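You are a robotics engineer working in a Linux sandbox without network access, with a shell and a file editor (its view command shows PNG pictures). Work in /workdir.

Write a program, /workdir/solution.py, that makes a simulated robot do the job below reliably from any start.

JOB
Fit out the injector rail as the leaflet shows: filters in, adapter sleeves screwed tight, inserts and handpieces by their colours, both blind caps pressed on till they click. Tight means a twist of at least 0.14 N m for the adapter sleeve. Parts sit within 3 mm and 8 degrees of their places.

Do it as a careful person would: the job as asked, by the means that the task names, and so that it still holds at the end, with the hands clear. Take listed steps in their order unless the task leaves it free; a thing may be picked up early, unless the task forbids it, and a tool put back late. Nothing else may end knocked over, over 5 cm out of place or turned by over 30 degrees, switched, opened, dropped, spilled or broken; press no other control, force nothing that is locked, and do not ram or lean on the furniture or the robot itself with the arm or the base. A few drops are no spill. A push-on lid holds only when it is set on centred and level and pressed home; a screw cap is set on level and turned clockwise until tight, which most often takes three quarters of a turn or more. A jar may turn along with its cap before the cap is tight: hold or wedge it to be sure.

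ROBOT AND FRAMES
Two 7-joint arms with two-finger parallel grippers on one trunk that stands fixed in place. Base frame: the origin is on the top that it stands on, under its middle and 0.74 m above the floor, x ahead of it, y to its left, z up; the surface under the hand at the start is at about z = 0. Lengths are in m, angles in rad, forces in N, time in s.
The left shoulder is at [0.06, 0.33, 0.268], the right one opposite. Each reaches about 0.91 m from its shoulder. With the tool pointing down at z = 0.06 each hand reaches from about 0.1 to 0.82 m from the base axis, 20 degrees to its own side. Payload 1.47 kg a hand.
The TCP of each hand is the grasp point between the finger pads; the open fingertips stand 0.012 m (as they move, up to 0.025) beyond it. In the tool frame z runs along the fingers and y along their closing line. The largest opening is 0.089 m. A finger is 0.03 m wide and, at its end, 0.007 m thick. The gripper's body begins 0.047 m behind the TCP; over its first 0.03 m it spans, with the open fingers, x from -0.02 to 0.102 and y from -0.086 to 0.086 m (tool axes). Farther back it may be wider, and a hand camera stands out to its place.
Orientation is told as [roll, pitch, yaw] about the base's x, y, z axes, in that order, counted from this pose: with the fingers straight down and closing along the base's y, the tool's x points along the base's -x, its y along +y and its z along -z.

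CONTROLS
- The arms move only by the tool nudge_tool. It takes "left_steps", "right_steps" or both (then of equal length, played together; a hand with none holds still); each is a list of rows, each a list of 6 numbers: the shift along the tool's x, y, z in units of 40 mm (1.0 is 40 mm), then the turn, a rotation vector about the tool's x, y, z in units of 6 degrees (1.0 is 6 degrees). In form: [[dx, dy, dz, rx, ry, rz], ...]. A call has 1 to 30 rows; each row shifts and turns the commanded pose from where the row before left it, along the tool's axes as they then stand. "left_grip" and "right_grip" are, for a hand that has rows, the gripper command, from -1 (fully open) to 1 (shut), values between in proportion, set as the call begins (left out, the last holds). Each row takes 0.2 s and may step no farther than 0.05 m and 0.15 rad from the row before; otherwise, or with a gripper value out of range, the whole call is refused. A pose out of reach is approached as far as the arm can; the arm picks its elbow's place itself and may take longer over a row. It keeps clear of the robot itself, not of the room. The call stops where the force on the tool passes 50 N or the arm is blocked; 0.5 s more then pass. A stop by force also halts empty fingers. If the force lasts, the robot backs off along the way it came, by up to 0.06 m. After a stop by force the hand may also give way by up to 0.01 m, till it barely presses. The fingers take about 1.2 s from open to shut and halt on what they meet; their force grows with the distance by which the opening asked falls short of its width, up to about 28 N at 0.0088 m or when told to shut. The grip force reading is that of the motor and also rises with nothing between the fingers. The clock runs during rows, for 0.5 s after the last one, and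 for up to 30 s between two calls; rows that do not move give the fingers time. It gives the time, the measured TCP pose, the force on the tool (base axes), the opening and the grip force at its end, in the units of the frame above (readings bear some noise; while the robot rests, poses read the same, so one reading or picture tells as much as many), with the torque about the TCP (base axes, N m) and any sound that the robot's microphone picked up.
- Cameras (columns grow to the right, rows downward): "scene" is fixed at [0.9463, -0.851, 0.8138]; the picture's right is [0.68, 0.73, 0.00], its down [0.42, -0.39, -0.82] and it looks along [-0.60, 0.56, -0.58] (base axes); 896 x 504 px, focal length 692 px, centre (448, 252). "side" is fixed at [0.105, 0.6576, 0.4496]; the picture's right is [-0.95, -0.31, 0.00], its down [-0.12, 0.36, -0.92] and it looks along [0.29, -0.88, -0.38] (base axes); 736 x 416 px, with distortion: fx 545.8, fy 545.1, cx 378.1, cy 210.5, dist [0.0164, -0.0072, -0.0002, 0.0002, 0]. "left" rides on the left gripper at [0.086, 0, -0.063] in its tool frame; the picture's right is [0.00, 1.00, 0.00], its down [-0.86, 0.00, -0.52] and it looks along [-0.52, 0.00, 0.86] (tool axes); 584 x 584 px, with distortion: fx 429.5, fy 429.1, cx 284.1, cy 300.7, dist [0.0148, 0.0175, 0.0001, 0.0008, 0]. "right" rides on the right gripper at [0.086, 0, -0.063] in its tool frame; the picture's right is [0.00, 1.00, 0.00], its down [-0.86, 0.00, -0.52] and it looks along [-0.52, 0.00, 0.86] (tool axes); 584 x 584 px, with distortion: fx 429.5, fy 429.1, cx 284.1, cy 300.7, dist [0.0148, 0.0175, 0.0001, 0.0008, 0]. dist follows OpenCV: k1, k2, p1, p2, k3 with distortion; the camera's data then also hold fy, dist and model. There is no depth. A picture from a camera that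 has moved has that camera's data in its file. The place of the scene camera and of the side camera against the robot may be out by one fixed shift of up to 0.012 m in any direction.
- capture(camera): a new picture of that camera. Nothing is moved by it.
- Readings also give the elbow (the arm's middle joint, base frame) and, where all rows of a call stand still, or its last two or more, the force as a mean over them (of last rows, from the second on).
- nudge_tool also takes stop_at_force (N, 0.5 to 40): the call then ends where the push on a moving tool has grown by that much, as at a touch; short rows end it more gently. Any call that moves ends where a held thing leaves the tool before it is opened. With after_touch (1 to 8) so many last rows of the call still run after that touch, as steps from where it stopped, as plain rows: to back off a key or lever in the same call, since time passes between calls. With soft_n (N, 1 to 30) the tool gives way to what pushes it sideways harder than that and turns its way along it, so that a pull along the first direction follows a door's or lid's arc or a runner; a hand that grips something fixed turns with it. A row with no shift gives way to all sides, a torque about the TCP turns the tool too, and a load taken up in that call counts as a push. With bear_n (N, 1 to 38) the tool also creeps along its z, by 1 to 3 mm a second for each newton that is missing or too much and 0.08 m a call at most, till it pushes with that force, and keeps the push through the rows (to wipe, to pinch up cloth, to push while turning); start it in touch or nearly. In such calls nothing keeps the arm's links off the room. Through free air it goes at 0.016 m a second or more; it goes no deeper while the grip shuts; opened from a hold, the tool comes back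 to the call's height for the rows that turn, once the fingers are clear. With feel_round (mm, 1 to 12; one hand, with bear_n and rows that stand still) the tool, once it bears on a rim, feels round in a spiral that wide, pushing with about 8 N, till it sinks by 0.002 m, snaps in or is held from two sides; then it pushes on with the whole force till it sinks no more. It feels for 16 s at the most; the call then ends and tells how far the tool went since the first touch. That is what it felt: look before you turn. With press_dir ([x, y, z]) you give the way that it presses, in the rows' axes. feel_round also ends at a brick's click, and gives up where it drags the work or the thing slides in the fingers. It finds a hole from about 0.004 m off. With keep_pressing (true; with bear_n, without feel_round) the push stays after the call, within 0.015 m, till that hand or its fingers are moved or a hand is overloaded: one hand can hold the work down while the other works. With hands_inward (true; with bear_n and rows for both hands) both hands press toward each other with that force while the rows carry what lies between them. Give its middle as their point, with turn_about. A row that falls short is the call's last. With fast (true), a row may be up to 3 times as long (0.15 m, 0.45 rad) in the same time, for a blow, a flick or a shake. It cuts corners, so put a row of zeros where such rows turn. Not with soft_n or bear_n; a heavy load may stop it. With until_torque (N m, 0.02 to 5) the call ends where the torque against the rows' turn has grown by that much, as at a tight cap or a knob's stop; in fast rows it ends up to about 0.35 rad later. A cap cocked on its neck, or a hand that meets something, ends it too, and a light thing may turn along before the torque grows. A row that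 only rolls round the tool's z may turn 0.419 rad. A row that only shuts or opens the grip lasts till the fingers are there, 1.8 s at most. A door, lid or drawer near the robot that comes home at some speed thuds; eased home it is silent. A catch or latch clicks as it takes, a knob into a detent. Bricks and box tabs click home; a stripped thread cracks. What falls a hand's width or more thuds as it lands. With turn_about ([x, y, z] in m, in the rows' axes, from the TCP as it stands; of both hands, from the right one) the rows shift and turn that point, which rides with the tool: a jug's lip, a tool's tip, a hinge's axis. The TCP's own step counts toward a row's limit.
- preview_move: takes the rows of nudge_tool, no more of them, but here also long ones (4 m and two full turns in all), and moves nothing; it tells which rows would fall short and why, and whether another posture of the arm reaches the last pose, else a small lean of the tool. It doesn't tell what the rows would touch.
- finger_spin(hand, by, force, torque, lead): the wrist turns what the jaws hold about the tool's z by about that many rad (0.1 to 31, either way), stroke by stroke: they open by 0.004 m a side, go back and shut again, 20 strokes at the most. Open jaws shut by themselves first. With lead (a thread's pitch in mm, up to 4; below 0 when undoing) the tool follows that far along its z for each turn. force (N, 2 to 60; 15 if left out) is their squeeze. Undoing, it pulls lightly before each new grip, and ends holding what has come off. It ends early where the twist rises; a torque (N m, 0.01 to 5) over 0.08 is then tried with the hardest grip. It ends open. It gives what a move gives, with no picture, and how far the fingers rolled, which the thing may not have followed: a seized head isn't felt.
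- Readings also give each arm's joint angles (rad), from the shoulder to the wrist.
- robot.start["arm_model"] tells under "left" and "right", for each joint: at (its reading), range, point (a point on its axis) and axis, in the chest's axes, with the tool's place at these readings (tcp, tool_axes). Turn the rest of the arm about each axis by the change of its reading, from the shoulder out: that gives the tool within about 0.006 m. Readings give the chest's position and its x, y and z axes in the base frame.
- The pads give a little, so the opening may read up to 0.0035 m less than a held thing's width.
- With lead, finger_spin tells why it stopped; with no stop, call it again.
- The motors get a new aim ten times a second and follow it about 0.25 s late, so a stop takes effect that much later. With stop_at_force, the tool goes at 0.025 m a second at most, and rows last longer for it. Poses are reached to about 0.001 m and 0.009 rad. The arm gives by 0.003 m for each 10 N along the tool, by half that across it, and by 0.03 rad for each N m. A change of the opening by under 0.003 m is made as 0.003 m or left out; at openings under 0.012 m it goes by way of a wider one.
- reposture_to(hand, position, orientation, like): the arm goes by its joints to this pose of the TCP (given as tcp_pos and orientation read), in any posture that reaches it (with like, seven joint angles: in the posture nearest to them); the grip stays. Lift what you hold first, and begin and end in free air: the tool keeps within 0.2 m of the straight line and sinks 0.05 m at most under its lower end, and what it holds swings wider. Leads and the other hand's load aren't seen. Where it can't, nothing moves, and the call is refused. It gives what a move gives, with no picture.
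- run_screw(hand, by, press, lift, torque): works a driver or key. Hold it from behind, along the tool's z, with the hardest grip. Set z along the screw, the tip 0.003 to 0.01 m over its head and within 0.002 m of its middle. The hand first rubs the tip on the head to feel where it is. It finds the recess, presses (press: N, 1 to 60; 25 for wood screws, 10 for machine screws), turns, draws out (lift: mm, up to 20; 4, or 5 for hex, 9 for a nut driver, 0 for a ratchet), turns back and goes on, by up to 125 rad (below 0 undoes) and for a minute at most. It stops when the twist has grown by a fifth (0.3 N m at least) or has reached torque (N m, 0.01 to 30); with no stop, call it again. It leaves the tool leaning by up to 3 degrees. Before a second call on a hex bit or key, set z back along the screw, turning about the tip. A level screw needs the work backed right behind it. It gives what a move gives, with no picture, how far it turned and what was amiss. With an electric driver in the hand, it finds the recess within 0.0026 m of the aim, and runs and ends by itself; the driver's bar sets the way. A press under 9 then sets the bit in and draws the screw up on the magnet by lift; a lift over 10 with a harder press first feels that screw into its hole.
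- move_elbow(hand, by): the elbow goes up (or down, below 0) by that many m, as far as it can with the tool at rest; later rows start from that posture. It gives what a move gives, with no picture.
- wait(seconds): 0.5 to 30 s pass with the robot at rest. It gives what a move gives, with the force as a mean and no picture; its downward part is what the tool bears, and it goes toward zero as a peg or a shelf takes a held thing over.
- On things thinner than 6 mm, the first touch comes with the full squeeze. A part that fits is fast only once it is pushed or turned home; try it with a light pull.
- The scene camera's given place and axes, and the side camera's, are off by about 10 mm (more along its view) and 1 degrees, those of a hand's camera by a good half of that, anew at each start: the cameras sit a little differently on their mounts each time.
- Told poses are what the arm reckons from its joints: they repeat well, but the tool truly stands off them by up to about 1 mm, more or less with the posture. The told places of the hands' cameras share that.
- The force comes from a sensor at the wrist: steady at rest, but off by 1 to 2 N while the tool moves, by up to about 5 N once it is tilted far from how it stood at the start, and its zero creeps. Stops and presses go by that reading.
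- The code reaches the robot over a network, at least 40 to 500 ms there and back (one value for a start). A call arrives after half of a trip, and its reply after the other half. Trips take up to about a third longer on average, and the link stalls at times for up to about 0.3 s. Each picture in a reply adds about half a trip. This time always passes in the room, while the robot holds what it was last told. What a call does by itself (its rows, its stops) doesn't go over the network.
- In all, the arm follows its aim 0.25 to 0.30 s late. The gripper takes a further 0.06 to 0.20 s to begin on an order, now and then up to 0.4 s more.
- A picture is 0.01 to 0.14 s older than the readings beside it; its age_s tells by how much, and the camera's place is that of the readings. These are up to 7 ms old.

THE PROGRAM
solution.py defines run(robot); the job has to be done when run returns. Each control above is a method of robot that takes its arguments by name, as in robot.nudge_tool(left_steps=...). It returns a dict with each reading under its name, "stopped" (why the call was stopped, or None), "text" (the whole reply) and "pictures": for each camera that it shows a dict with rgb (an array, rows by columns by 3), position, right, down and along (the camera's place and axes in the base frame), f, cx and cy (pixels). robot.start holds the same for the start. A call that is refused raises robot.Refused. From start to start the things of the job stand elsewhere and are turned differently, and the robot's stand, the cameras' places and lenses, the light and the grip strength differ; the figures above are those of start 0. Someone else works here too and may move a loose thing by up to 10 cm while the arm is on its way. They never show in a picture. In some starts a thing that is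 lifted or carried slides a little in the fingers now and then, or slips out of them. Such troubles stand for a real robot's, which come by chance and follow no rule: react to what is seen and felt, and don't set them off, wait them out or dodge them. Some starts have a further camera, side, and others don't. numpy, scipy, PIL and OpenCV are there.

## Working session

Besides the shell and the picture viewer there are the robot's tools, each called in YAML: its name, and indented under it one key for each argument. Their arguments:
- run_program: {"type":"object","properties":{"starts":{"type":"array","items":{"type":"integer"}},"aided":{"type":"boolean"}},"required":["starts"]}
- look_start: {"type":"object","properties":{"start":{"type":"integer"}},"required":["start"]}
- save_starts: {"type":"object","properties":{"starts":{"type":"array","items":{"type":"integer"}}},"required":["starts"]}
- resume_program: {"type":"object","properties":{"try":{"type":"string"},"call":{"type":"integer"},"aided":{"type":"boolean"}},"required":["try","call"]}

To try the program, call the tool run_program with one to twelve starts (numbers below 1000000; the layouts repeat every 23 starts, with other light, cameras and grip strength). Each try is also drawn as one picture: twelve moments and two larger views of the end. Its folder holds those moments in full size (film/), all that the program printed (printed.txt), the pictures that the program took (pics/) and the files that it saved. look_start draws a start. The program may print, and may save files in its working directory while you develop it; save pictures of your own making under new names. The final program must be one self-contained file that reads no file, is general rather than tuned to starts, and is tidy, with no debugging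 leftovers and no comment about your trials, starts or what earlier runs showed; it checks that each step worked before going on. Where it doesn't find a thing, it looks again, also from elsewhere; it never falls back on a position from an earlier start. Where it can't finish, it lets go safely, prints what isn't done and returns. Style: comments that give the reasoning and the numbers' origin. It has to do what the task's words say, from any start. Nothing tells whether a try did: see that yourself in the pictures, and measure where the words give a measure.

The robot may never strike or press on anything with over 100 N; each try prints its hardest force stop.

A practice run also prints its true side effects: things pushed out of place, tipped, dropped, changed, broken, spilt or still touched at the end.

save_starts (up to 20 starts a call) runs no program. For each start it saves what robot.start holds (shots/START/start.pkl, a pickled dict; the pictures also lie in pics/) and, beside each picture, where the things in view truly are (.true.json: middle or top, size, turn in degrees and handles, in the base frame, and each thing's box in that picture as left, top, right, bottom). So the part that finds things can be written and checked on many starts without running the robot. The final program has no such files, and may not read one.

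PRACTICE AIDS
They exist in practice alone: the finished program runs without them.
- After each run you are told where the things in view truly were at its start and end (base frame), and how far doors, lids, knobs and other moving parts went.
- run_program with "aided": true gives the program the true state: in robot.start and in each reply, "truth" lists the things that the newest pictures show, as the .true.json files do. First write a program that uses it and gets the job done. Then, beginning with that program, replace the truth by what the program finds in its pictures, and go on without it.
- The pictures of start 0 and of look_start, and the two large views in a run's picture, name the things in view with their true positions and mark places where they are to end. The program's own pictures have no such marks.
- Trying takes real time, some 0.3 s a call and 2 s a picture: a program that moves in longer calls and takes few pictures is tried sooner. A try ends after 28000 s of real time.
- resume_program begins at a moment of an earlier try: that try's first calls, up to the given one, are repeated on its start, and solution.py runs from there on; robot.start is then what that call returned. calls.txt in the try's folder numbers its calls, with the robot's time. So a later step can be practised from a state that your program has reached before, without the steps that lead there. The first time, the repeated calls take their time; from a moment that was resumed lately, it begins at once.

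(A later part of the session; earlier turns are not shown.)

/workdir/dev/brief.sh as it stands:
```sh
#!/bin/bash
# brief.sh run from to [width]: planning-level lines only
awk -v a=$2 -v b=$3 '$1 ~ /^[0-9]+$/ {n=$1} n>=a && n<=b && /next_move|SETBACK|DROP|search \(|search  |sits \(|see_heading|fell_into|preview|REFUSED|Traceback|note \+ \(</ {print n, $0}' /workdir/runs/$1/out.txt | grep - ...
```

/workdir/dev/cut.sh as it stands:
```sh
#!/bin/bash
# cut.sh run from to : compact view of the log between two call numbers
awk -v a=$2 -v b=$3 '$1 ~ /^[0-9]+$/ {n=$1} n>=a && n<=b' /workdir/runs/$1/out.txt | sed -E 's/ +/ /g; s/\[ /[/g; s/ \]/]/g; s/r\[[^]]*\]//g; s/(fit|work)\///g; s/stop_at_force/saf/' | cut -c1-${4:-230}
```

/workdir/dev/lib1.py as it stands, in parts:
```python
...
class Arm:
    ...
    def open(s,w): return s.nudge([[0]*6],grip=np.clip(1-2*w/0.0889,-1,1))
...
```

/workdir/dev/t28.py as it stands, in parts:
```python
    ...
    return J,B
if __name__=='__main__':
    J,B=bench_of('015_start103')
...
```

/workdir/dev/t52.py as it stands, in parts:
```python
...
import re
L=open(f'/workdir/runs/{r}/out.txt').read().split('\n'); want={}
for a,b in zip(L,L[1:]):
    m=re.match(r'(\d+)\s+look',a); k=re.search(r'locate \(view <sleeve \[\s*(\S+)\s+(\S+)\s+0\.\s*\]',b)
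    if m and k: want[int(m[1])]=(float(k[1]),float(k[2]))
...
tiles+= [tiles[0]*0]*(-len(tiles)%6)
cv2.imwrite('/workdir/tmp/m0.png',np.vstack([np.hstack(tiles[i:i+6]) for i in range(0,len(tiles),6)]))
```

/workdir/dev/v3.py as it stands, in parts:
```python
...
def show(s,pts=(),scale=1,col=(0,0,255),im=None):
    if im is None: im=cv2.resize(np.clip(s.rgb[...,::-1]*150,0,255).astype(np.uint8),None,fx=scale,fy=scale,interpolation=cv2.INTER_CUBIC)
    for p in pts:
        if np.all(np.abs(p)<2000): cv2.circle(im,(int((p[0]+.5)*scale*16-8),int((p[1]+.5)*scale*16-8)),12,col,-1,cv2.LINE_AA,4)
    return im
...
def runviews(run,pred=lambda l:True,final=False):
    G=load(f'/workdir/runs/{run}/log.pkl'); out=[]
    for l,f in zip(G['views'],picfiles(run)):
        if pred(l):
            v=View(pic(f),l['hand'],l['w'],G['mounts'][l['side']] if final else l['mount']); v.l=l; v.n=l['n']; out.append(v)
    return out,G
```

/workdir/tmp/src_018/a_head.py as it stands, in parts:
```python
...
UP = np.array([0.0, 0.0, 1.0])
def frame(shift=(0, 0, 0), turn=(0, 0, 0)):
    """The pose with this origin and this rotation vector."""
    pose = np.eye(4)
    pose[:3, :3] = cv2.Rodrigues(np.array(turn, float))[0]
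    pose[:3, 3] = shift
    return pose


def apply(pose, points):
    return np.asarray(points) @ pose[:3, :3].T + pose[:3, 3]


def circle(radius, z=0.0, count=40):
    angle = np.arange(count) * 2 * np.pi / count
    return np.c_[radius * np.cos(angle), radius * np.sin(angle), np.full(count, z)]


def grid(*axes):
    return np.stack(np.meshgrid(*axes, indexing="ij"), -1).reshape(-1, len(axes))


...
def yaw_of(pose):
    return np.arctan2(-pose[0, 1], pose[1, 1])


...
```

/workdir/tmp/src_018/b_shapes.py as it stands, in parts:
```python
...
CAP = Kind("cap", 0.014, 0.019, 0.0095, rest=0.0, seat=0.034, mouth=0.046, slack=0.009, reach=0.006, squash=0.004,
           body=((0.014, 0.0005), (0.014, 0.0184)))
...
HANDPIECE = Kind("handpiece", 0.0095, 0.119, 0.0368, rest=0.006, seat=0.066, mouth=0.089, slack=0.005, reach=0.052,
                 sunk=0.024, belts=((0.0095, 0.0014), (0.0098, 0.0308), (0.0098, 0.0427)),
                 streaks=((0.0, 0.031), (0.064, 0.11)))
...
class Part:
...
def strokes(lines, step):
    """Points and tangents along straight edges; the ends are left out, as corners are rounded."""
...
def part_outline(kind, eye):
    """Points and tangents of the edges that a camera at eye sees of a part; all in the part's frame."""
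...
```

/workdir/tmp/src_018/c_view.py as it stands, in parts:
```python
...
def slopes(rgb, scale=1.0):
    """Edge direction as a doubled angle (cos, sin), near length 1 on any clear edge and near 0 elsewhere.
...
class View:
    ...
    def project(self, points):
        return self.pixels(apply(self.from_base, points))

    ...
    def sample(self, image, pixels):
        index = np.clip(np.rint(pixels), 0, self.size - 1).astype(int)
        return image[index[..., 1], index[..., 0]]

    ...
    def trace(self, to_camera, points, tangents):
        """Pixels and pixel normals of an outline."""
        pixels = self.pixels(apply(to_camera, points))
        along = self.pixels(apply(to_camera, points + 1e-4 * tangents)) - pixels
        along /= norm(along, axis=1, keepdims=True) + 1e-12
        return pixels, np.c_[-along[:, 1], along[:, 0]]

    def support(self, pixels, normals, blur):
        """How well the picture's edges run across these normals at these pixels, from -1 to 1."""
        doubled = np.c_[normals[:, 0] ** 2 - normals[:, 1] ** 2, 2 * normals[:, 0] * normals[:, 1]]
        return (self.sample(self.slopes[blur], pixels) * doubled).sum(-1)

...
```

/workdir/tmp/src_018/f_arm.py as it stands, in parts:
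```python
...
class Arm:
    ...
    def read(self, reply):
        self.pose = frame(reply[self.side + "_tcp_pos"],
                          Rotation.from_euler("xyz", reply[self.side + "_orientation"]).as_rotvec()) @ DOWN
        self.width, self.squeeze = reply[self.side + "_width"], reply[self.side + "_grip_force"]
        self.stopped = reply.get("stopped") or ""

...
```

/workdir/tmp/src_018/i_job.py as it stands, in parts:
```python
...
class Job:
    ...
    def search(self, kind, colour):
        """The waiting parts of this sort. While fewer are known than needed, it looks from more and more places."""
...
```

```bash
cd /workdir && sed -i 's/ && \/next_move/ \&\& !(\/preview\/ \&\& last~\/preview\/) \&\& (last=$0) \&\& \/next_move/' dev/brief.sh && for r in 019_start101 019_start103 019_start104; do awk '$1 ~ /^[0-9]+$/ {n=$1} /note \+ \(</ {print n,$0}' runs/$r/out.txt | sed -E 's/ +/ /g; s/\[ /[/g; s/ \]/]/g; s/ - \(.*//; s/([0-9]\.[0-9]{3})[0-9]/\1/g' | awk '$1>40' | cut -c1-260; echo; done
```

```text
50 note + (<sleeve [0.309 0.040 0.] 0.74> <sleeve [0.375 -0.011 0.] 0.83> <sleeve [0.307 0.125 0.] 0.64> <sleeve [0.162 0.110 0.] 0.73> <cap [0.356 -0.085 0.] 1.00> <filter [0.393 0.112 0.004] 0.90> <filter [0.394 0.068 0.004] 0.81> <filter [0.393 0.156 0.004]
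50 note + (<cap [0.355 -0.268 0.] 1.00>)
50 note + (<red insert [0.313 -0.364 0.] 1.00> <red handpiece [0.384 -0.389 0.006] 0.70 h0 t90> <green handpiece [0.383 -0.337 0.006] 0.62 h0 t90> <blue insert [0.159 -0.311 0.] 0.95>)
50 note + (<yellow insert [0.234 -0.445 0.] 0.98> <yellow handpiece [0.384 -0.441 0.006] 0.90 h0 t90> <green insert [0.298 -0.466 0.] 1.00>)
50 note + (<blue handpiece [0.384 -0.493 0.006] 0.79 h0 t90>)
111 note + (<filter [0.352 0.008 0.006] 0.49 ~h41 t0>)
172 note + (<filter [0.277 0.236 0.006] 0.81 ~h118 t0>)
218 note + (<filter [0.379 0.390 0.006] 0.58 ~h91 t0> <filter [0.366 0.382 0.006] 0.49 ~h91 t0> <filter [0.370 0.513 0.006] 0.48 ~h91 t0> <filter [0.369 0.451 0.006] 0.57 ~h72 t0>)
299 note + (<cap [-0.01 -0.083 0.] 0.75>)
409 note + (<cap [0.093 0.040 0.] 0.79>)
417 note + (<cap [0.011 -0.059 0.] 0.78>)
426 note + (<cap [0.336 -0.067 0.] 0.90> <cap [0.053 -0.030 0.] 0.79>)
567 note + (<yellow insert [0.377 -0.199 0.016] 0.65 ~h49 t15>)
710 note + (<yellow handpiece [0.388 -0.289 0.009] 0.63 ~h-154 t0>)
735 note + (<yellow handpiece [0.396 -0.242 0.009] 0.88 ~h-155 t0>)

50 note + (<sleeve [0.311 0.075 0.] 0.51> <sleeve [0.349 0.002 0.] 0.59> <sleeve [0.239 0.158 0.] 0.45> <sleeve [0.169 0.063 0.] 0.54> <cap [0.404 -0.079 0.] 1.00> <filter [0.394 0.157 0.004] 0.83> <filter [0.395 0.201 0.004] 0.80> <filter [0.394 0.113 0.004] 
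50 note + (<cap [0.378 -0.132 0.] 0.96>)
50 note + (<red insert [0.177 -0.318 0.] 0.99> <red handpiece [0.384 -0.388 0.006] 0.78 h0 t90> <green insert [0.322 -0.426 0.] 0.55> <green handpiece [0.384 -0.336 0.006] 0.71 h0 t90> <blue insert [0.210 -0.386 0.] 0.93>)
50 note + (<yellow insert [0.220 -0.47 0.] 0.96> <yellow handpiece [0.384 -0.440 0.006] 0.93 h0 t90> <green insert [0.322 -0.431 0.] 1.00>)
50 note + (<blue handpiece [0.384 -0.492 0.006] 0.85 h0 t90>)
165 note + (<sleeve [0.345 -0.060 0.] 0.68>)
322 note + (<red insert [0.364 0.059 0.016] 0.98 ~h157 t13>)
505 note + (<green handpiece [0.426 -0.218 0.009] 0.72 ~h-64 t0>)
610 note + (<yellow handpiece [0.243 -0.354 0.009] 0.55 ~h-170 t0> <green handpiece [0.385 -0.019 0.] 0.81 h0 t90>)

50 note + (<sleeve [0.351 0.051 0.] 0.55> <sleeve [0.228 0.028 0.] 0.62> <sleeve [0.335 0.193 0.] 0.64> <sleeve [0.149 0.036 0.] 0.48> <cap [0.332 -0.088 0.] 1.00> <filter [0.394 0.113 0.004] 0.70> <filter [0.394 0.069 0.004] 0.83> <filter [0.394 0.157 0.004] 
50 note + (<cap [0.392 -0.182 0.] 1.00> <red insert [0.379 -0.273 0.] 0.87>)
50 note + (<red handpiece [0.384 -0.388 0.006] 0.72 h0 t90> <green handpiece [0.384 -0.336 0.006] 0.71 h0 t90> <blue insert [0.232 -0.356 0.] 1.00>)
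50 note + (<yellow handpiece [0.384 -0.440 0.006] 0.90 h0 t90> <green insert [0.316 -0.436 0.] 1.00>)
50 note + (<yellow insert [0.114 -0.470 0.] 0.97> <blue handpiece [0.383 -0.492 0.006] 0.78 h0 t90>)
177 note + (<sleeve [0.154 -0.112 0.016] 0.38 ~h41 t0>)
267 note + (<cap [-0.015 -0.073 0.] 0.85>)
345 note + (<cap [0.099 0.052 0.] 0.81>)
353 note + (<cap [0.021 -0.062 0.] 0.81>)
570 note + (<cap [0.330 -0.089 0.] 1.00>)
653 note + (<green insert [0.327 -0.392 0.] 1.00>)
724 note + (<red handpiece [0.385 -0.168 -0.007] 0.89 h0 t90>)
732 note + (<red handpiece [0.419 -0.170 0.008] 0.87 ~h-5 t27>)
839 note + (<blue handpiece [0.442 -0.357 0.009] 0.78 ~h116 t0>)
923 note + (<green handpiece [0.375 -0.240 0.009] 0.68 ~h88 t0>)
940 note + (<green handpiece [0.380 -0.206 0.009] 0.67 ~h87 t0>)
```

```bash
cd /workdir/dev && cat > t53.py <<'EOF'
from t28 import *
tiles=[]
for r,items in (('019_start104',{267:(-0.015,-0.073),345:(0.099,0.052),353:(0.021,-0.062)}),('019_start101',{299:(-0.01,-0.083),409:(0.093,0.04),426:(0.053,-0.03)})):
    V,G=runviews(r,lambda l:l['n'] in items)
    for v in V:
        p=Part(CAP,'',frame([*items[v.n],0])); print(v.n,v.pos)
        u=v.project(apply(p.pose,part_outline(CAP,apply(inv(p.pose),v.pos))[0]))
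        im=cv2.resize(show(v,u),(400,400)); cv2.putText(im,str(v.n),(2,12),0,0.5,(0,255,255),1); tiles.append(im)
cv2.imwrite('/workdir/tmp/m0.png',np.vstack([np.hstack(tiles[i:i+3]) for i in range(0,len(tiles),3)]))
EOF
python3 t53.py
```

```text
267 [0.3454 0.1816 0.4055]
345 [-0.0488 -0.2337  0.3746]
353 [0.2031 0.1333 0.3898]
299 [0.315  0.2106 0.4   ]
409 [-0.0319 -0.2032  0.3778]
426 [0.096  0.0327 0.4255]
```

View /workdir/tmp/m0.png

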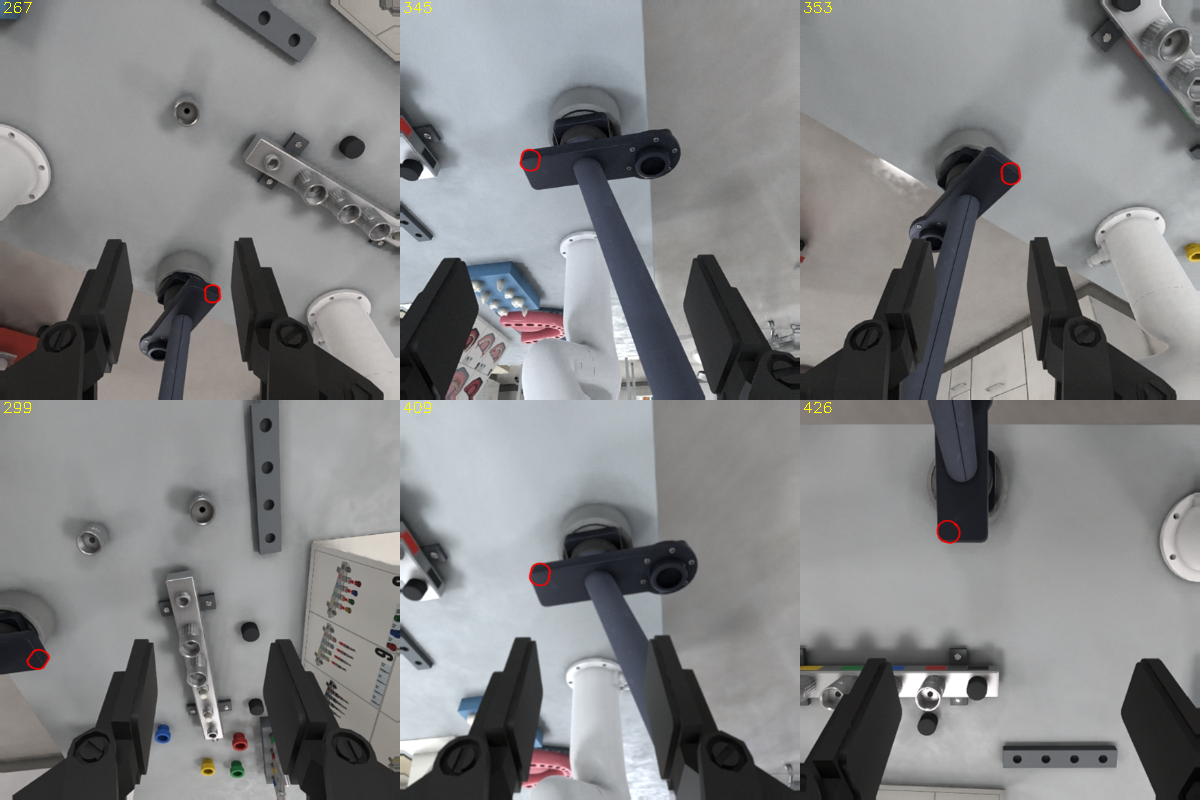

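```bash
cd /workdir && for r in 019_start103 019_start104; do awk '$1 ~ /^[0-9]+$/ {n=$1} /transfer SETBACK it sli/ {print n}' runs/$r/out.txt | tr '\n' ' '; echo; done; n=$(awk '$1 ~ /^[0-9]+$/ {n=$1} /transfer SETBACK it sli/ {print n}' runs/019_start103/out.txt | sed -n 2p); dev/cut.sh 019_start103 $((n-8)) $((n+12)) 210; echo; dev/cut.sh 019_start104 634 654 210
```

```text
313 404 494 599 
168 337 641 715 816 830 911 936 
396 1085s r take/feel {'saf': 4.0} [0.3234 -0.4318 0.0409] w 0.0456 0.1 F [-0.5 0.9 0.] q7 -0.4 
397 1086s r transfer/take/open_to {'right_grip': 0.37} [0.3235 -0.4318 0.0411] w 0.0279 1.6 F [-0.2 1.1 0.6] q7 -0.4 
 take -> way(z 0.174 mid [0.3278 -0.2905]) 1.7s
398 1087s r transfer/_go2/go [0.3228 -0.4317 0.0453] w 0.0279 1.3 F [-0.6 0.8 0.] q7 -0.4 
399 1093s r transfer/_go2/go [0.2649 -0.1703 0.1738] w 0.0283 2.5 F [-0.4 1. 0.1] q7 -0.6 
400 look r pose-aim [-0.3 0.1 0.1] [1. -1. -2.]
 see_held (view <green insert [0.2649 -0.1699 0.1327] 0.00>) -> <green insert [0.2649 -0.1699 0.1327] 0.00> 0.1s
 locate (view <sleeve [0.2652 -0.17 0.0345] 0.00> 0.0030) -> <sleeve [0.2654 -0.1694 0.0345] 0.49> 0.0s
401 1095s r set_in/_go2/go [0.2651 -0.1693 0.1738] w 0.0283 1.9 F [0. 0.8 0.] q7 -0.6 
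402 1098s r set_in/feel {'saf': 4.0} [0.2651 -0.1691 0.1235] w 0.0275 0.0 F [-0.3 1.2 -0.2] q7 -0.6 stopped in row 15 (right hand): the force on the tool changed by as much as was asked; the commanded pose now 
 set_in SETBACK it does not go in
403 1099s r attempt/transfer/open_to {'right_grip': 0.37} [0.2652 -0.1692 0.1234] w 0.0275 0.0 F [-0.2 1. 0.1] q7 -0.6 
404 1101s r attempt/transfer/open_to {'right_grip': -0.03} [0.2652 -0.1692 0.1234] w 0.0456 0.0 F [-0.3 1. 0.] q7 -0.6 
 transfer SETBACK it slipped out of the fingers
405 look r pose-aim [0.1 0. -0.1] [1. 1. 2.]
 locate (view <green insert [0.2654 -0.1694 0.066] 0.00> 0.0040) -> <green insert [0.2659 -0.1667 0.066] 0.51> 0.0s
 sits ( insert green 3 0.0030) -> True 0.1s
406 1103s r fell_into_place/bring/rise [0.264 -0.1703 0.3292] w 0.0456 0.0 F [-0.2 1. -0.4] q7 -0.6 
407 1105s r attempt/fell_into_place/bring/reposture [0.2652 -0.1701 0.3296] w 0.0456 0.1 F [-0.6 1. 0.] q7 -0.4 
408 1106s r attempt/fell_into_place/open_to {'right_grip': -0.03} [0.2652 -0.1701 0.3298] w 0.0456 0.1 F [-0.3 0.9 -0.1] q7 -0.4 
409 1107s r fell_into_place/_go2/go [0.2655 -0.1698 0.1434] w 0.0456 0.1 F [0.2 0.9 0.3] q7 -0.4 
 fell_into_place -> True 0.1s
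410 1109s r fasten/press_on/open_to {'right_grip': 1.0} [0.2653 -0.1702 0.1432] w 0.0 20.8 F [-0.2 1. 0.2] q7 -0.4 
411 1111s r press_on/_go2/go [0.2658 -0.1689 0.1332] w 0.0 20.3 F [-0.5 1.1 0.1] q7 -0.4 
412 1113s r press_on/feel {'saf': 4.0} [0.2655 -0.1692 0.113] w 0.0 22.1 F [-0.5 1.1 1.] q7 -0.4 stopped in row 7 (right hand): the force on the tool changed by as much as was asked; the commanded pose now lies
413 1115s r fasten/press_on/press {'bear_n': 15} [0.2657 -0.1691 0.113] w 0.0 21.8 F [-6.8 -4.4 16.2] q7 -0.4 
414 1116s r fasten/press_on [0.2652 -0.1696 0.1284] w 0.0 20.7 F [-0.5 0.8 0.1] q7 -0.4 
415 1118s r press_on/feel {'saf': 4.0} [0.2656 -0.1693 0.1129] w 0.0 22.0 F [-0.9 0.5 1.] q7 -0.4 stopped in row 5 (right hand): the force on the tool changed by as much as was asked; the commanded pose now lie
416 1120s r fasten/press_on [0.2648 -0.1696 0.1635] w 0.0 19.9 F [-0.4 0.9 -0.2] q7 -0.4 

634 1542s r transfer/take/open_to {'right_grip': 0.37} [0.3167 -0.4374 0.0412] w 0.0284 2.2 F [0.4 0.8 0.4] q7 -0.6 
 take -> way(z 0.174 mid [0.3264 -0.2938]) 1.4s
635 1543s r transfer/_go2/go [0.3164 -0.4372 0.0467] w 0.0284 2.1 F [0.2 0.8 -0.5] q7 -0.6 
636 1549s r transfer/_go2/go [0.2649 -0.1701 0.1738] w 0.0275 0.0 F [0.2 0.8 -0.2] q7 -0.5 thud
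637 look r pose-aim [0.1 -0.2 0.2] [3. -5. 4.]
 see_held (view <green insert [0.2647 -0.1701 0.1329] 0.00>) -> <green insert [0.2647 -0.1701 0.1329] 0.00> 0.1s
 locate (view <sleeve [0.2648 -0.1699 0.0345] 0.00> 0.0030) -> <sleeve [0.2652 -0.1701 0.0345] 0.63> 0.0s
638 1551s r set_in/_go2/go [0.265 -0.1703 0.1738] w 0.0275 0.0 F [0.3 0.6 -0.2] q7 -0.5 
639 1556s r set_in/feel {'saf': 4.0} [0.2652 -0.1697 0.1024] w 0.0275 0.1 F [-0.1 0.6 0.4] q7 -0.5 stopped in row 19 (right hand): the force on the tool changed by as much as was asked; the commanded pose now l
 set_in SETBACK it does not go in
640 1557s r attempt/transfer/open_to {'right_grip': 0.37} [0.2653 -0.1697 0.1024] w 0.0275 0.0 F [0. 0.7 -0.1] q7 -0.5 
641 1558s r attempt/transfer/open_to {'right_grip': -0.03} [0.2653 -0.1697 0.1023] w 0.0455 0.1 F [0.2 0.8 -0.1] q7 -0.5 
 transfer SETBACK it slipped out of the fingers
642 look r pose-aim [0.1 -0.2 -0.2] [-1. 1. -0.]
 locate (view <green insert [0.2652 -0.1701 0.066] 0.00> 0.0040) -> None 0.0s
643 1561s r bring/park/rise [0.2653 -0.1713 0.3299] w 0.0455 0.0 F [0.2 0.8 -0.2] q7 -0.5 
644 1563s r sits/look_from/bring/park/reposture [0.2997 -0.5007 0.3596] w 0.0455 0.1 F [0. 0.7 -0.2] q7 -0.6 
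645 1566s l sits/look_from/bring/reposture [0.186 -0.2375 0.3412] w 0.0419 0.1 F [-0.6 0. 0.2] q7 -1.6 
646 1567s l sits/look_from/open_to {'left_grip': -1.0} [0.1862 -0.2375 0.3411] w 0.0887 0.0 F [-0.6 0.2 0.1] q7 -1.6 
647 look l pose-aim [0.5 -0.4 -0.4] [-0. -0. 2.]
 locate (view <green insert [0.2649 -0.1695 0.066] 0.00> 0.0040) -> None 0.0s
648 1571s l sits/look_from/bring/park/reposture [0.3002 0.4999 0.3598] w 0.0887 0.1 F [-0.5 -0.1 0.4] q7 -0.6 
649 1574s r sits/look_from/bring/reposture [0.1861 -0.0898 0.3411] w 0.0455 0.0 F [0.6 0.9 -0.2] q7 -2.1 
650 1576s r sits/look_from/open_to {'right_grip': -1.0} [0.1865 -0.0898 0.3406] w 0.0887 0.0 F [0.6 0.9 -0.1] q7 -2.1 
651 look r pose-aim [-0.1 -0.2 -0.6] [1. 0. 2.]
 locate (view <green insert [0.2652 -0.1701 0.066] 0.00> 0.0040) -> None 0.0s
 sits ( insert green 3 0.0030) -> False 0.5s
 fell_into_place -> False 0.5s
652 1579s r search/look_from/bring/reposture [0.3165 -0.1876 0.328] w 0.0887 0.1 F [0.8 1.3 -0.1] q7 -2.3 
653 look r pose-aim [-0.2 0.9 -0.5] [-0. 2. -2.]
 note + (<green insert [0.3271 -0.3921 0.] 1.00>) - () 5.2s
 search -> (<green insert [0.3271 -0.3921 0.] 1.00>) 5.3s
 next_move ( (<green insert [0.3271 -0.3921 0.] 1.00>) right) -> Move(right <green insert [0.3271 -0.3921 0.] 1.00> y-160p0r0 -> <green insert [0.2652 -0.1701 0.063] 0.00> y-120p0r0 w 0.032 hover 0.070) 0.5s
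654 1589s r transfer/take/bring/reposture [0.3276 -0.3919 0.3304] w 0.0887 0.1 F [0.2 0.8 -0.2] q7 -0.6 
```

```bash
cd /workdir && dev/brief.sh 019_start104 700 1011 250 | grep -v "search ->"; dev/cut.sh 019_start104 708 715 200;  dev/cut.sh 019_start104 808 816 200; dev/cut.sh 019_start104 930 936 200
```

```text
702 sits ( insert yellow 4) -> True 0.1s
702 Move(right <red handpiece [0.384 -0.3886] 0.72 h0 t90> y-180p-18r0 -> <red handpiece [0.265 -0.051 0.066] h0 t90> y-180p-18r0 w 0.019) 0.6s
715 transfer SETBACK it slipped out of the fingers
722 sits ( handpiece red 100) -> False 0.5s
722 fell_into_place -> False 0.5s
724 note + (<red handpiece [0.385 -0.168 -0.007] 0.89 h0 t90>) - () 2.0s
725 725 1729s r see_heading/look_from/bring/reposture [0.357 -0.120 0.328] w 0.088 0.1 F [-0.6 0.2 0.2] q7 1.8 
727 727 1732s r fit/see_heading [0.357 -0.121 0.198] w 0.088 0.1 F [-0.5 0.4 0.3] q7 1.9 
728 see_heading ( <red handpiece [0.382 -0.166 -0.007] 0.89 h174 t90>) -> None 0.3s
728 Move(left <red handpiece [0.382 -0.166 -0.007] 0.89 h174 t90> y-6p0r0 -> <red handpiece [0.264 -0.049 0.066] h0 t90> y-180p0r0 w 0.019) 0.2s
732 note + (<red handpiece [0.419 -0.17087] 0.87 ~h-5 t27>) - () 2.5s
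737 take SETBACK it is not where it was
737 Move(right <red handpiece [0.419 -0.17087] 0.87 ~h-5 t27> y175p20r-0 -> <red handpiece [0.364 -0.17995] ~h80 t0> y-100p-7r0 w 0.019) 0.7s
753 Move(left <red handpiece [0.364 -0.17995] ~h80 t0> y80p47r-0 -> <red handpiece [0.164 0.060 0.] h-160 t90> y-160p-43r0 w 0.019) 0.8s
772 772 1832s l see_heading/look_from/bring/reposture [0.212 0.087 0.328] w 0.050 0.0 F [-0.3 -0.2 0.3] q7 -1.8 
773 773 1834s l see_heading/look_from/open_to {'left_grip': -1.0} [0.212 0.087 0.328] w 0.088 0.0 F [-0.2 -0.2 0.4] q7 -1.8 
775 775 1836s l fit/see_heading [0.213 0.087 0.197] w 0.088 0.0 F [-0.1 -0.3 0.8] q7 -1.9 
776 see_heading ( <red handpiece [0.165 0.060 0.] h-154 t90>) -> None 0.3s
776 Move(left <red handpiece [0.165 0.060 0.] h-154 t90> y-154p0r0 -> <red handpiece [0.264 -0.049 0.066] h0 t90> y0p0r0 w 0.019) 0.2s
800 sits ( handpiece red 1) -> True 0.1s
800 Move(right <blue handpiece [0.383 -0.4926] 0.78 h0 t90> y150p0r0 -> <blue handpiece [0.265 -0.110 0.066] h0 t90> y150p0r0 w 0.019) 0.3s
816 transfer SETBACK it slid in the fingers
816 Move(right <blue handpiece [0.384 -0.4936] 0.93 h0 t90> y150p0r0 -> <blue handpiece [0.265 -0.110 0.066] h0 t90> y150p0r0 w 0.019) 0.3s
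828 DROP blue handpiece 5 [0.403 -0.358 0.250]
830 transfer SETBACK it slipped out of the fingers
837 sits ( handpiece blue 200) -> False 0.4s
837 fell_into_place -> False 0.4s
839 note + (<blue handpiece [0.442 -0.35795] 0.78 ~h116 t0>) - () 1.3s
839 Move(right <blue handpiece [0.442 -0.35795] 0.78 ~h116 t0> y-64p20r0 -> <blue handpiece [0.364 -0.17995] ~h80 t0> y-100p20r0 w 0.019) 0.6s
853 Move(left <blue handpiece [0.364 -0.17995] ~h80 t0> y80p47r-0 -> <blue handpiece [0.164 0.060 0.] h-160 t90> y-160p-43r0 w 0.019) 0.8s
873 873 2062s l see_heading/look_from/bring/reposture [0.212 0.087 0.328] w 0.049 0.1 F [0. 0. 0.3] q7 -1.8 
874 874 2064s l see_heading/look_from/open_to {'left_grip': -1.0} [0.212 0.087 0.328] w 0.088 0.1 F [0.1 0. 0.4] q7 -1.8 
876 876 2066s l fit/see_heading [0.212 0.088 0.198] w 0.088 0.1 F [-0.1 -0.1 0.4] q7 -2.0 
877 see_heading ( <blue handpiece [0.170 0.067 0.] h79 t90>) -> None 0.3s
877 Move(left <blue handpiece [0.170 0.067 0.] h79 t90> y-131p0r0 -> <blue handpiece [0.264 -0.109 0.066] h0 t90> y150p0r0 w 0.019) 0.2s
895 sits ( handpiece blue 2) -> True 0.1s
895 Move(right <green handpiece [0.384 -0.3366] 0.71 h0 t90> y150p0r0 -> <green handpiece [0.265 -0.170 0.066] h0 t90> y150p0r0 w 0.019) 0.3s
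909 DROP green handpiece 4 [0.364 -0.283 0.219]
911 transfer SETBACK it slipped out of the fingers
921 sits ( handpiece green 300) -> False 0.4s
921 fell_into_place -> False 0.4s
923 note + (<green handpiece [0.375 -0.24095] 0.68 ~h88 t0>) - () 1.4s
923 Move(left <green handpiece [0.375 -0.24095] 0.68 ~h88 t0> y88p47r0 -> <green handpiece [0.364 -0.179 0.] h-80 t90> y-80p-43r-0 w 0.019) 0.7s
936 transfer SETBACK it slipped out of the fingers
936 fell_into_place -> False 0.0s
940 note + (<green handpiece [0.380 -0.20695] 0.67 ~h87 t0>) - () 1.7s
940 Move(left <green handpiece [0.380 -0.20695] 0.67 ~h87 t0> y87p47r-0 -> <green handpiece [0.364 -0.179 0.] h-80 t90> y-80p-43r0 w 0.019) 0.7s
958 958 2244s l see_heading/look_from/bring/reposture [0.401 -0.137 0.328] w 0.049 0.0 F [-0.1 0.1 0.6] q7 -1.5 
959 959 2246s l see_heading/look_from/open_to {'left_grip': -1.0} [0.401 -0.137 0.328] w 0.088 0.0 F [-0.1 0.1 0.7] q7 -1.5 
961 961 2248s l fit/see_heading [0.400 -0.137 0.198] w 0.088 0.1 F [0.1 0.2 0.9] q7 -1.6 
962 see_heading ( <green handpiece [0.366 -0.179 0.] h-24 t90>) -> None 0.3s
962 Move(right <green handpiece [0.366 -0.179 0.] h-24 t90> y126p0r0 -> <green handpiece [0.265 -0.170 0.066] h0 t90> y150p0r0 w 0.019) 0.6s
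981 sits ( handpiece green 3) -> True 0.1s
981 Move(right <yellow handpiece [0.384 -0.4406] 0.90 h0 t90> y150p0r0 -> <yellow handpiece [0.265 -0.231 0.066] h0 t90> y150p0r0 w 0.019) 0.1s
999 sits ( handpiece yellow 4) -> True 0.1s
1004 sits ( handpiece red 1) -> True 0.1s
1005 sits ( handpiece blue 2) -> True 0.1s
1009 sits ( handpiece green 3) -> True 0.3s
1010 sits ( handpiece yellow 4) -> True 0.1s
708 1691s r take/_go2/go [0.4242 -0.3885 0.1786] w 0.0331 0.1 F [0.7 1. 0.3] q7 -0.1 
709 look r pose-aim [-0.1 0.3 -0.5] [2. -1. -2.]
 locate (view <red handpiece [0.3847 -0.3885 0.006] 0.72 h0 t90> 0.0080) -> <red handpiece [0.3852 -0.3893 0.006] 0.83 h0 t90> 0.0s
710 1698s r take/feel {'saf': 4.0} [0.3925 -0.3889 0.0821] w 0.0331 0.1 F [0.9 0.8 0.3] q7 -0.1 
711 1700s r transfer/take/open_to {'right_grip': 1.0} [0.3924 -0.3888 0.082] w 0.0176 27.9 F [0.9 1. 0.5] q7 -0.1 
 take -> way(z 0.280 mid [0.4005 -0.193]) 1.8s
712 1701s r transfer/_go2/go [0.3922 -0.3887 0.1112] w 0.0176 28.2 F [0.9 0.9 -0.5] q7 -0.1 
713 1705s r transfer/_go2/go [0.3636 -0.1347 0.2803] w 0.0 19.9 F [0.7 0.8 0.1] q7 0.4 stopped in row 19 (right hand): the held thing left the tool; the commanded pose is now the measured one thud
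714 1706s r attempt/transfer/open_to {'right_grip': 1.0} [0.3636 -0.1348 0.2802] w 0.0 19.7 F [0.6 0.9 0.3] q7 0.4 
715 1708s r attempt/transfer/open_to {'right_grip': 0.26} [0.3636 -0.1348 0.2802] w 0.0328 0.1 F [0.7 0.9 0.2] q7 0.4 
 transfer SETBACK it slipped out of the fingers
808 look r pose-aim [-0.2 -0.3 -0.2] [3. -3. -3.]
 locate (view <blue handpiece [0.3838 -0.4926 0.006] 0.78 h0 t90> 0.0140) -> <blue handpiece [0.3848 -0.4932 0.006] 0.93 h0 t90> 0.0s
809 1927s r take/feel {'saf': 4.0} [0.3857 -0.494 0.0819] w 0.0331 0.0 F [0. 0.3 0.] q7 0.1 
810 1929s r transfer/take/open_to {'right_grip': 1.0} [0.3857 -0.494 0.082] w 0.0176 28.1 F [0. 0.4 0.1] q7 0.1 
 take -> way(z 0.251 mid [0.3863 -0.2717]) 1.3s
811 1930s r transfer/_go2/go [0.3857 -0.4941 0.1118] w 0.0137 10.9 F [-0.6 0.5 2.1] q7 0.1 
812 1931s r attempt/transfer/open_to {'right_grip': 1.0} [0.3858 -0.4942 0.1118] w 0.0137 27.8 F [0.1 0.5 1.1] q7 0.1 
813 1933s r put_back/feel {'saf': 4.0} [0.3856 -0.4938 0.1118] w 0.0137 28.3 F [0.1 0.5 0.3] q7 0.1 stopped in row 3 (right hand): the force on the tool changed by as much as was asked; the commanded 
814 1934s r put_back/let_go/open_to {'right_grip': 0.26} [0.3857 -0.4939 0.1118] w 0.0324 0.0 F [0. 0.4 -0.3] q7 0.1 
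815 1936s r put_back/let_go [0.3853 -0.4935 0.209] w 0.0324 0.0 F [0.2 0.5 -0.3] q7 0.1 
816 1938s r transfer/put_back [0.3855 -0.4938 0.3299] w 0.0324 0.0 F [0. 0.5 -0.5] q7 0.1 
 put_back -> None 0.0s
 transfer SETBACK it slid in the fingers
 search -> (<blue handpiece [0.3848 -0.4932 0.006] 0.93 h0 t90>) 0.0s
 next_move ( (<blue handpiece [0.3848 -0.4932 0.006] 0.93 h0 t90>) right) -> Move(right <blue handpiece [0.3848 -0.4932 0.006] 0.93 h0 t90> y150p0r0 -> <blue handpiece [0.2653 -0.1103 0.066] 0.00 h0 t
930 look l pose-aim [0.5 -0.2 -0.6] [1. -3. -1.]
 locate (view <green handpiece [0.3756 -0.2406 0.0095] 0.68 ~h88 t0> 0.0140) -> <green handpiece [0.3757 -0.24 0.0095] 0.84 ~h87 t0> 0.2s
931 2182s l take/feel {'saf': 4.0} [0.3767 -0.2127 0.0305] w 0.0331 0.1 F [-0.4 0.4 0.9] q7 -2.2 
932 2184s l transfer/take/open_to {'left_grip': 1.0} [0.3772 -0.2117 0.0305] w 0.0176 27.6 F [-0.3 0.4 0.8] q7 -2.3 
 take -> way(z 0.150 mid [0.3701 -0.1585]) 1.9s
933 2186s l transfer/_go2/go [0.3771 -0.2119 0.0589] w 0.0176 27.7 F [-0.3 0.3 0.2] q7 -2.2 
934 2187s l transfer/_go2/go [0.3792 -0.1579 0.1499] w 0.0 20.8 F [-0.2 0.1 0.9] q7 -1.9 stopped in row 4 (left hand): the held thing left the tool; the commanded pose is now the measured one 
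935 2188s l attempt/transfer/open_to {'left_grip': 1.0} [0.3793 -0.158 0.1498] w 0.0 21.1 F [-0.2 0. 0.7] q7 -1.9 
936 2190s l attempt/transfer/open_to {'left_grip': 0.26} [0.3793 -0.158 0.1498] w 0.0328 0.1 F [-0.3 0.1 0.8] q7 -1.9 
 transfer SETBACK it slipped out of the fingers
 fell_into_place -> False 0.0s
```

```bash
cd /workdir/dev && cat > t54.py <<'EOF'
from t28 import *
import re
def heading_views(r):
    L=open(f'/workdir/runs/{r}/out.txt').read().split('\n'); want={}
    for a,b in zip(L,L[1:]):
        m=re.match(r'(\d+)\s+look',a); k=re.search(r'see_heading \( <(\w+) handpiece \[\s*(\S+)\s+(\S+)\s+(\S+?)\s*\] \S+ h(\S+)',b)
        if m and k: want[int(m[1])]=(k[1],float(k[2]),float(k[3]),float(k[4]),float(k[5]))
    V,G=runviews(r,lambda l:l['n'] in want)
    return [(v,want[v.n]) for v in V]
if __name__=='__main__':
  tiles=[]
  for r in sys.argv[1:]:
    for v,(c,x,y,z,h) in heading_views(r):
        if z<-0.001: continue
        pose=frame([x,y,0],UP*np.radians(h)); print(r,v.n,c,x,y,h,v.pos)
        u=v.project(apply(pose,np.vstack([circle(0.0098,0.04),[[-0.0155,0,0.11]]]))); ctr=v.project(pose[:3,3]+UP*0.07)
        im=cv2.getRectSubPix(show(v,u,2.5),(300,300),tuple(map(float,ctr*2.5))); cv2.putText(im,f'{v.n} {c} {h}',(2,12),0,0.45,(0,255,255),1); tiles.append(im)
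  tiles+= [tiles[0]*0]*(-len(tiles)%3)
  cv2.imwrite('/workdir/tmp/m0.png',np.vstack([np.hstack(tiles[i:i+3]) for i in range(0,len(tiles),3)]))
EOF
python3 t54.py 019_start101 019_start103 019_start104
```

```text
Traceback (most recent call last):
  File "/workdir/dev/t54.py", line 18, in <module>
    tiles+= [tiles[0]*0]*(-len(tiles)%3)
             ~~~~~^^^
IndexError: list index out of range
```

View /workdir/tmp/m0.png

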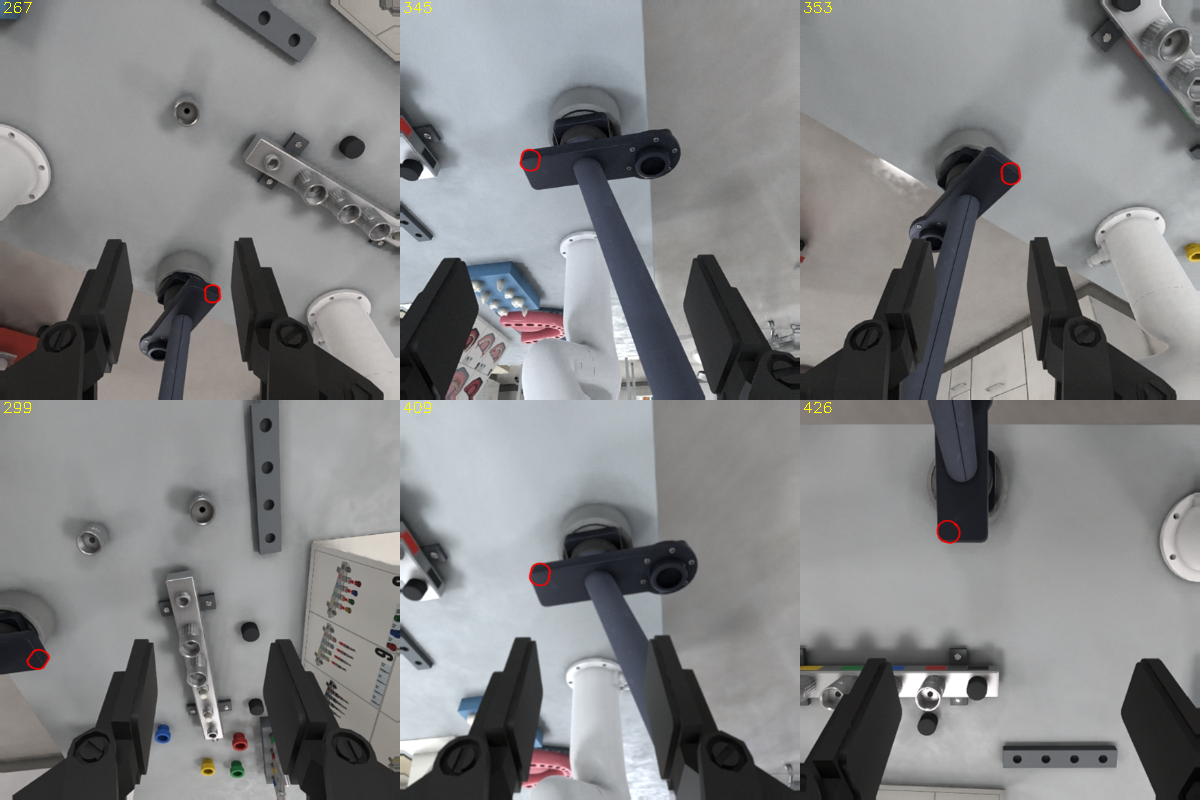

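```bash
cd /workdir/dev && sed -i 's/see_heading \\( </see_heading \\(\\s*</' t54.py && grep "see_heading (" ../runs/019_start104/out.txt | head -2; python3 t54.py 019_start101 019_start103 019_start104
```

```text
     see_heading ( <red handpiece [ 0.3828 -0.1668 -0.0076] 0.89  h174 t90>) -> None 0.3s
     see_heading ( <red handpiece [0.1652 0.0609 0.    ] 0.00  h-154 t90>) -> None 0.3sTraceback (most recent call last):
  File "/workdir/dev/t54.py", line 18, in <module>
    tiles+= [tiles[0]*0]*(-len(tiles)%3)
             ~~~~~^^^
IndexError: list index out of range
```

```bash
cd /workdir/dev && sed -i 's/\\S+ h(\\S+)/\\S+\\s+h(\\S+)/' t54.py && python3 t54.py 019_start101 019_start103 019_start104
```

```text
019_start101 772 yellow 0.3063 0.138 26.0 [0.2997 0.1423 0.2881]
019_start103 542 green 0.3859 -0.0191 5.0 [ 0.3869 -0.0244  0.2855]
019_start103 648 yellow 0.3866 -0.2182 -115.0 [ 0.3888 -0.2227  0.2854]
019_start103 678 green 0.3861 -0.019 14.0 [ 0.3834 -0.0226  0.2972]
019_start104 776 red 0.1652 0.0609 -154.0 [0.1697 0.0588 0.2954]
019_start104 877 blue 0.1701 0.0672 79.0 [0.1692 0.0593 0.2953]
019_start104 962 green 0.3662 -0.1796 -24.0 [ 0.3696 -0.1793  0.2953]
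```

View /workdir/tmp/m0.png

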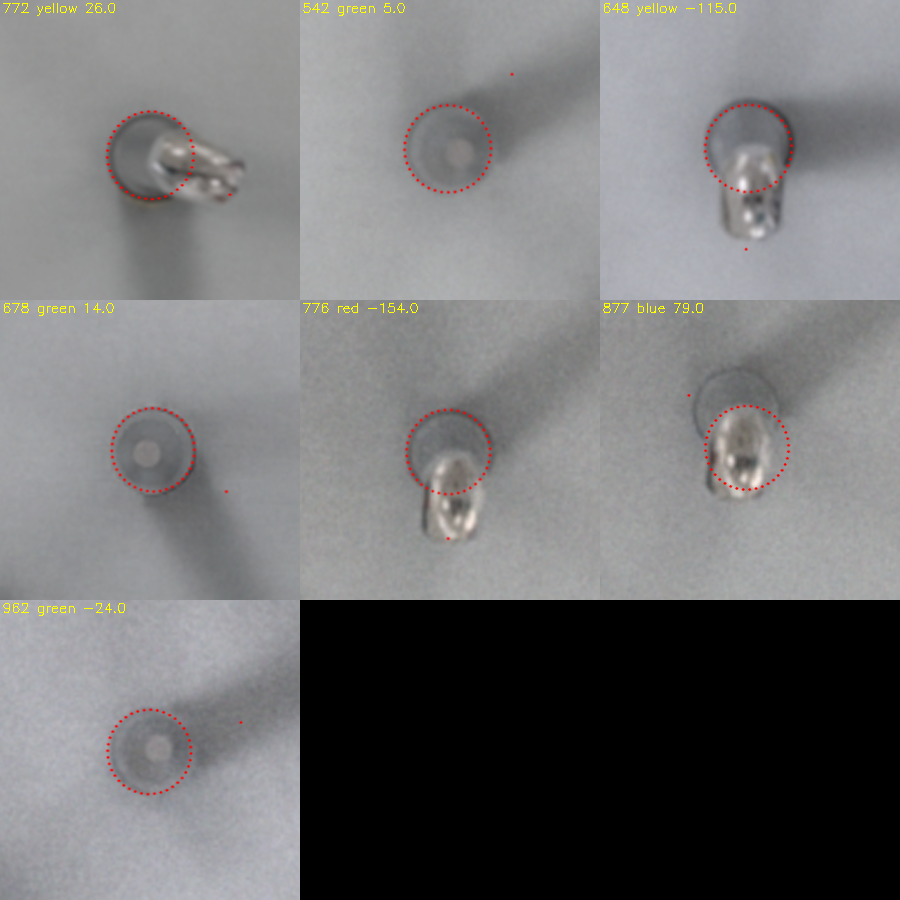

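```bash
cd /workdir/dev && cat > t55.py <<'EOF'
from t54 import *
TRUE={772:(0.3063,0.138,38),648:(0.3866,-0.2182,-104),776:(0.1652,0.0609,-139),877:(0.165,0.0605,-151)}
tiles=[]
for r in ('019_start101','019_start103','019_start104'):
    for v,(c,x,y,z,h) in heading_views(r):
        if v.n not in TRUE: continue
        x,y,h=TRUE[v.n]; pose=frame([x,y,0],UP*np.radians(h))
        g=grid(np.linspace(-0.022,0.014,360),np.linspace(-0.014,0.014,280),[0.105])
        u=v.project(apply(pose,g)).reshape(360,280,2).astype(np.float32)
        im=np.clip(cv2.remap(v.rgb,u,None,cv2.INTER_CUBIC)[...,::-1]*170,0,255).astype(np.uint8).copy()
        cv2.line(im,(140,0),(140,360),(0,0,255),1)
        for k in range(-20,15,5): cv2.putText(im,f'-{k}',(0,220+k*10+4),0,0.4,(0,255,255),1)
        tiles.append(im)
cv2.imwrite('/workdir/tmp/m0.png',np.hstack(tiles))
EOF
python3 t55.py
```

```text
(no output)
```

View /workdir/tmp/m0.png

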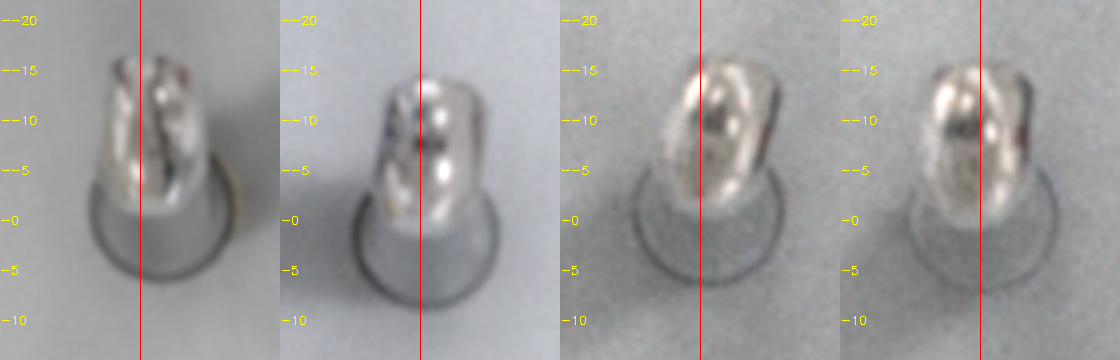

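```bash
cd /workdir/dev && cat > t56.py <<'EOF'
from t54 import *
TRUE={772:(0.3046,0.14,38),648:(0.3853,-0.2195,-104),776:(0.1645,0.0603,-139),877:(0.1645,0.0603,-151)}
def sfa(view, part, blur=1.5, wg=0.5, half=0.005):
    back=circle(0.0097,0.04); back=back[back[:,0]>-0.005]
    points,tangents=strokes([[(-0.003,y,0.105),(-0.016,y,0.105)] for y in (-half,half)],0.0005)
    points,tangents=np.vstack([points,back]),np.vstack([tangents,np.cross(UP,back)/0.0097])
    head=grid(np.linspace(-0.014,-0.003,6),np.linspace(-0.003,0.003,4),[0.105])
    glints=cv2.GaussianBlur(norm(view.slopes[0.5],axis=2),(0,0),1)
    shifts=grid(*[np.linspace(-0.005,0.005,21)]*2,[0]); poses=[];merits=[]
    for heading in np.radians(np.arange(0,360,2)):
        pose=frame(part.pos,UP*heading); _,normals=view.trace(view.from_base@pose,points,tangents)
        merit=view.support(view.project(apply(pose,points)+shifts[:,None]),normals,blur).mean(1)+wg*view.sample(glints,view.project(apply(pose,head)+shifts[:,None])).mean(1)
        poses.append(frame(shifts[merit.argmax()])@pose); merits.append(merit.max())
    merits=np.array(merits); x,y,_=np.maximum(merits-0.93*merits.max(),0)@np.array(poses)[:,:3,0]
    return np.degrees(yaw_of(poses[merits.argmax()])),np.degrees(np.arctan2(y,x)),merits.max(),poses[merits.argmax()][:2,3]
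for r in ('019_start101','019_start103','019_start104'):
    for v,(c,x,y,z,h) in heading_views(r):
        if z<-0.001: continue
        x,y,h=TRUE.get(v.n,(x,y,0)); p=Part(HANDPIECE,c,frame([x,y,0]))
        print(v.n,c,h,'|',' | '.join('%.0f %.0f %.2f'%sfa(v,p,*a)[:3] for a in [(1.5,.5,.005),(0.5,.5,.005),(1.5,0,.005),(1.5,.5,.0053),(1.5,.5,.0047)]),sfa(v,p)[3])
EOF
python3 t56.py
```

```text
772 yellow 38 | 32 32 0.77 | 32 32 0.86 | 32 31 0.46 | 32 33 0.77 | 34 33 0.76 [0.3066 0.1385]
542 green 0 | -16 -16 0.38 | -16 -17 0.41 | -16 -17 0.30 | -16 -15 0.40 | -18 -18 0.35 [ 0.3859 -0.0196]
648 yellow -104 | -112 -112 0.86 | -114 -111 0.97 | -110 -111 0.56 | -112 -111 0.88 | -110 -110 0.86 [ 0.3863 -0.2195]
678 green 0 | -16 -17 0.39 | -14 -18 0.46 | -16 -16 0.30 | -16 -16 0.44 | -22 -21 0.38 [ 0.3861 -0.0195]
776 red -139 | -150 -154 0.74 | -154 -153 0.83 | -152 -154 0.43 | -150 -153 0.72 | -152 -154 0.77 [0.166  0.0608]
877 blue -151 | -150 -152 0.71 | -150 -150 0.85 | -150 -152 0.37 | -150 -152 0.70 | -152 -151 0.72 [0.164  0.0593]
962 green 0 | -28 -23 0.41 | -28 -27 0.49 | -22 -20 0.32 | -20 -22 0.44 | -26 -23 0.39 [ 0.3662 -0.1796]
```

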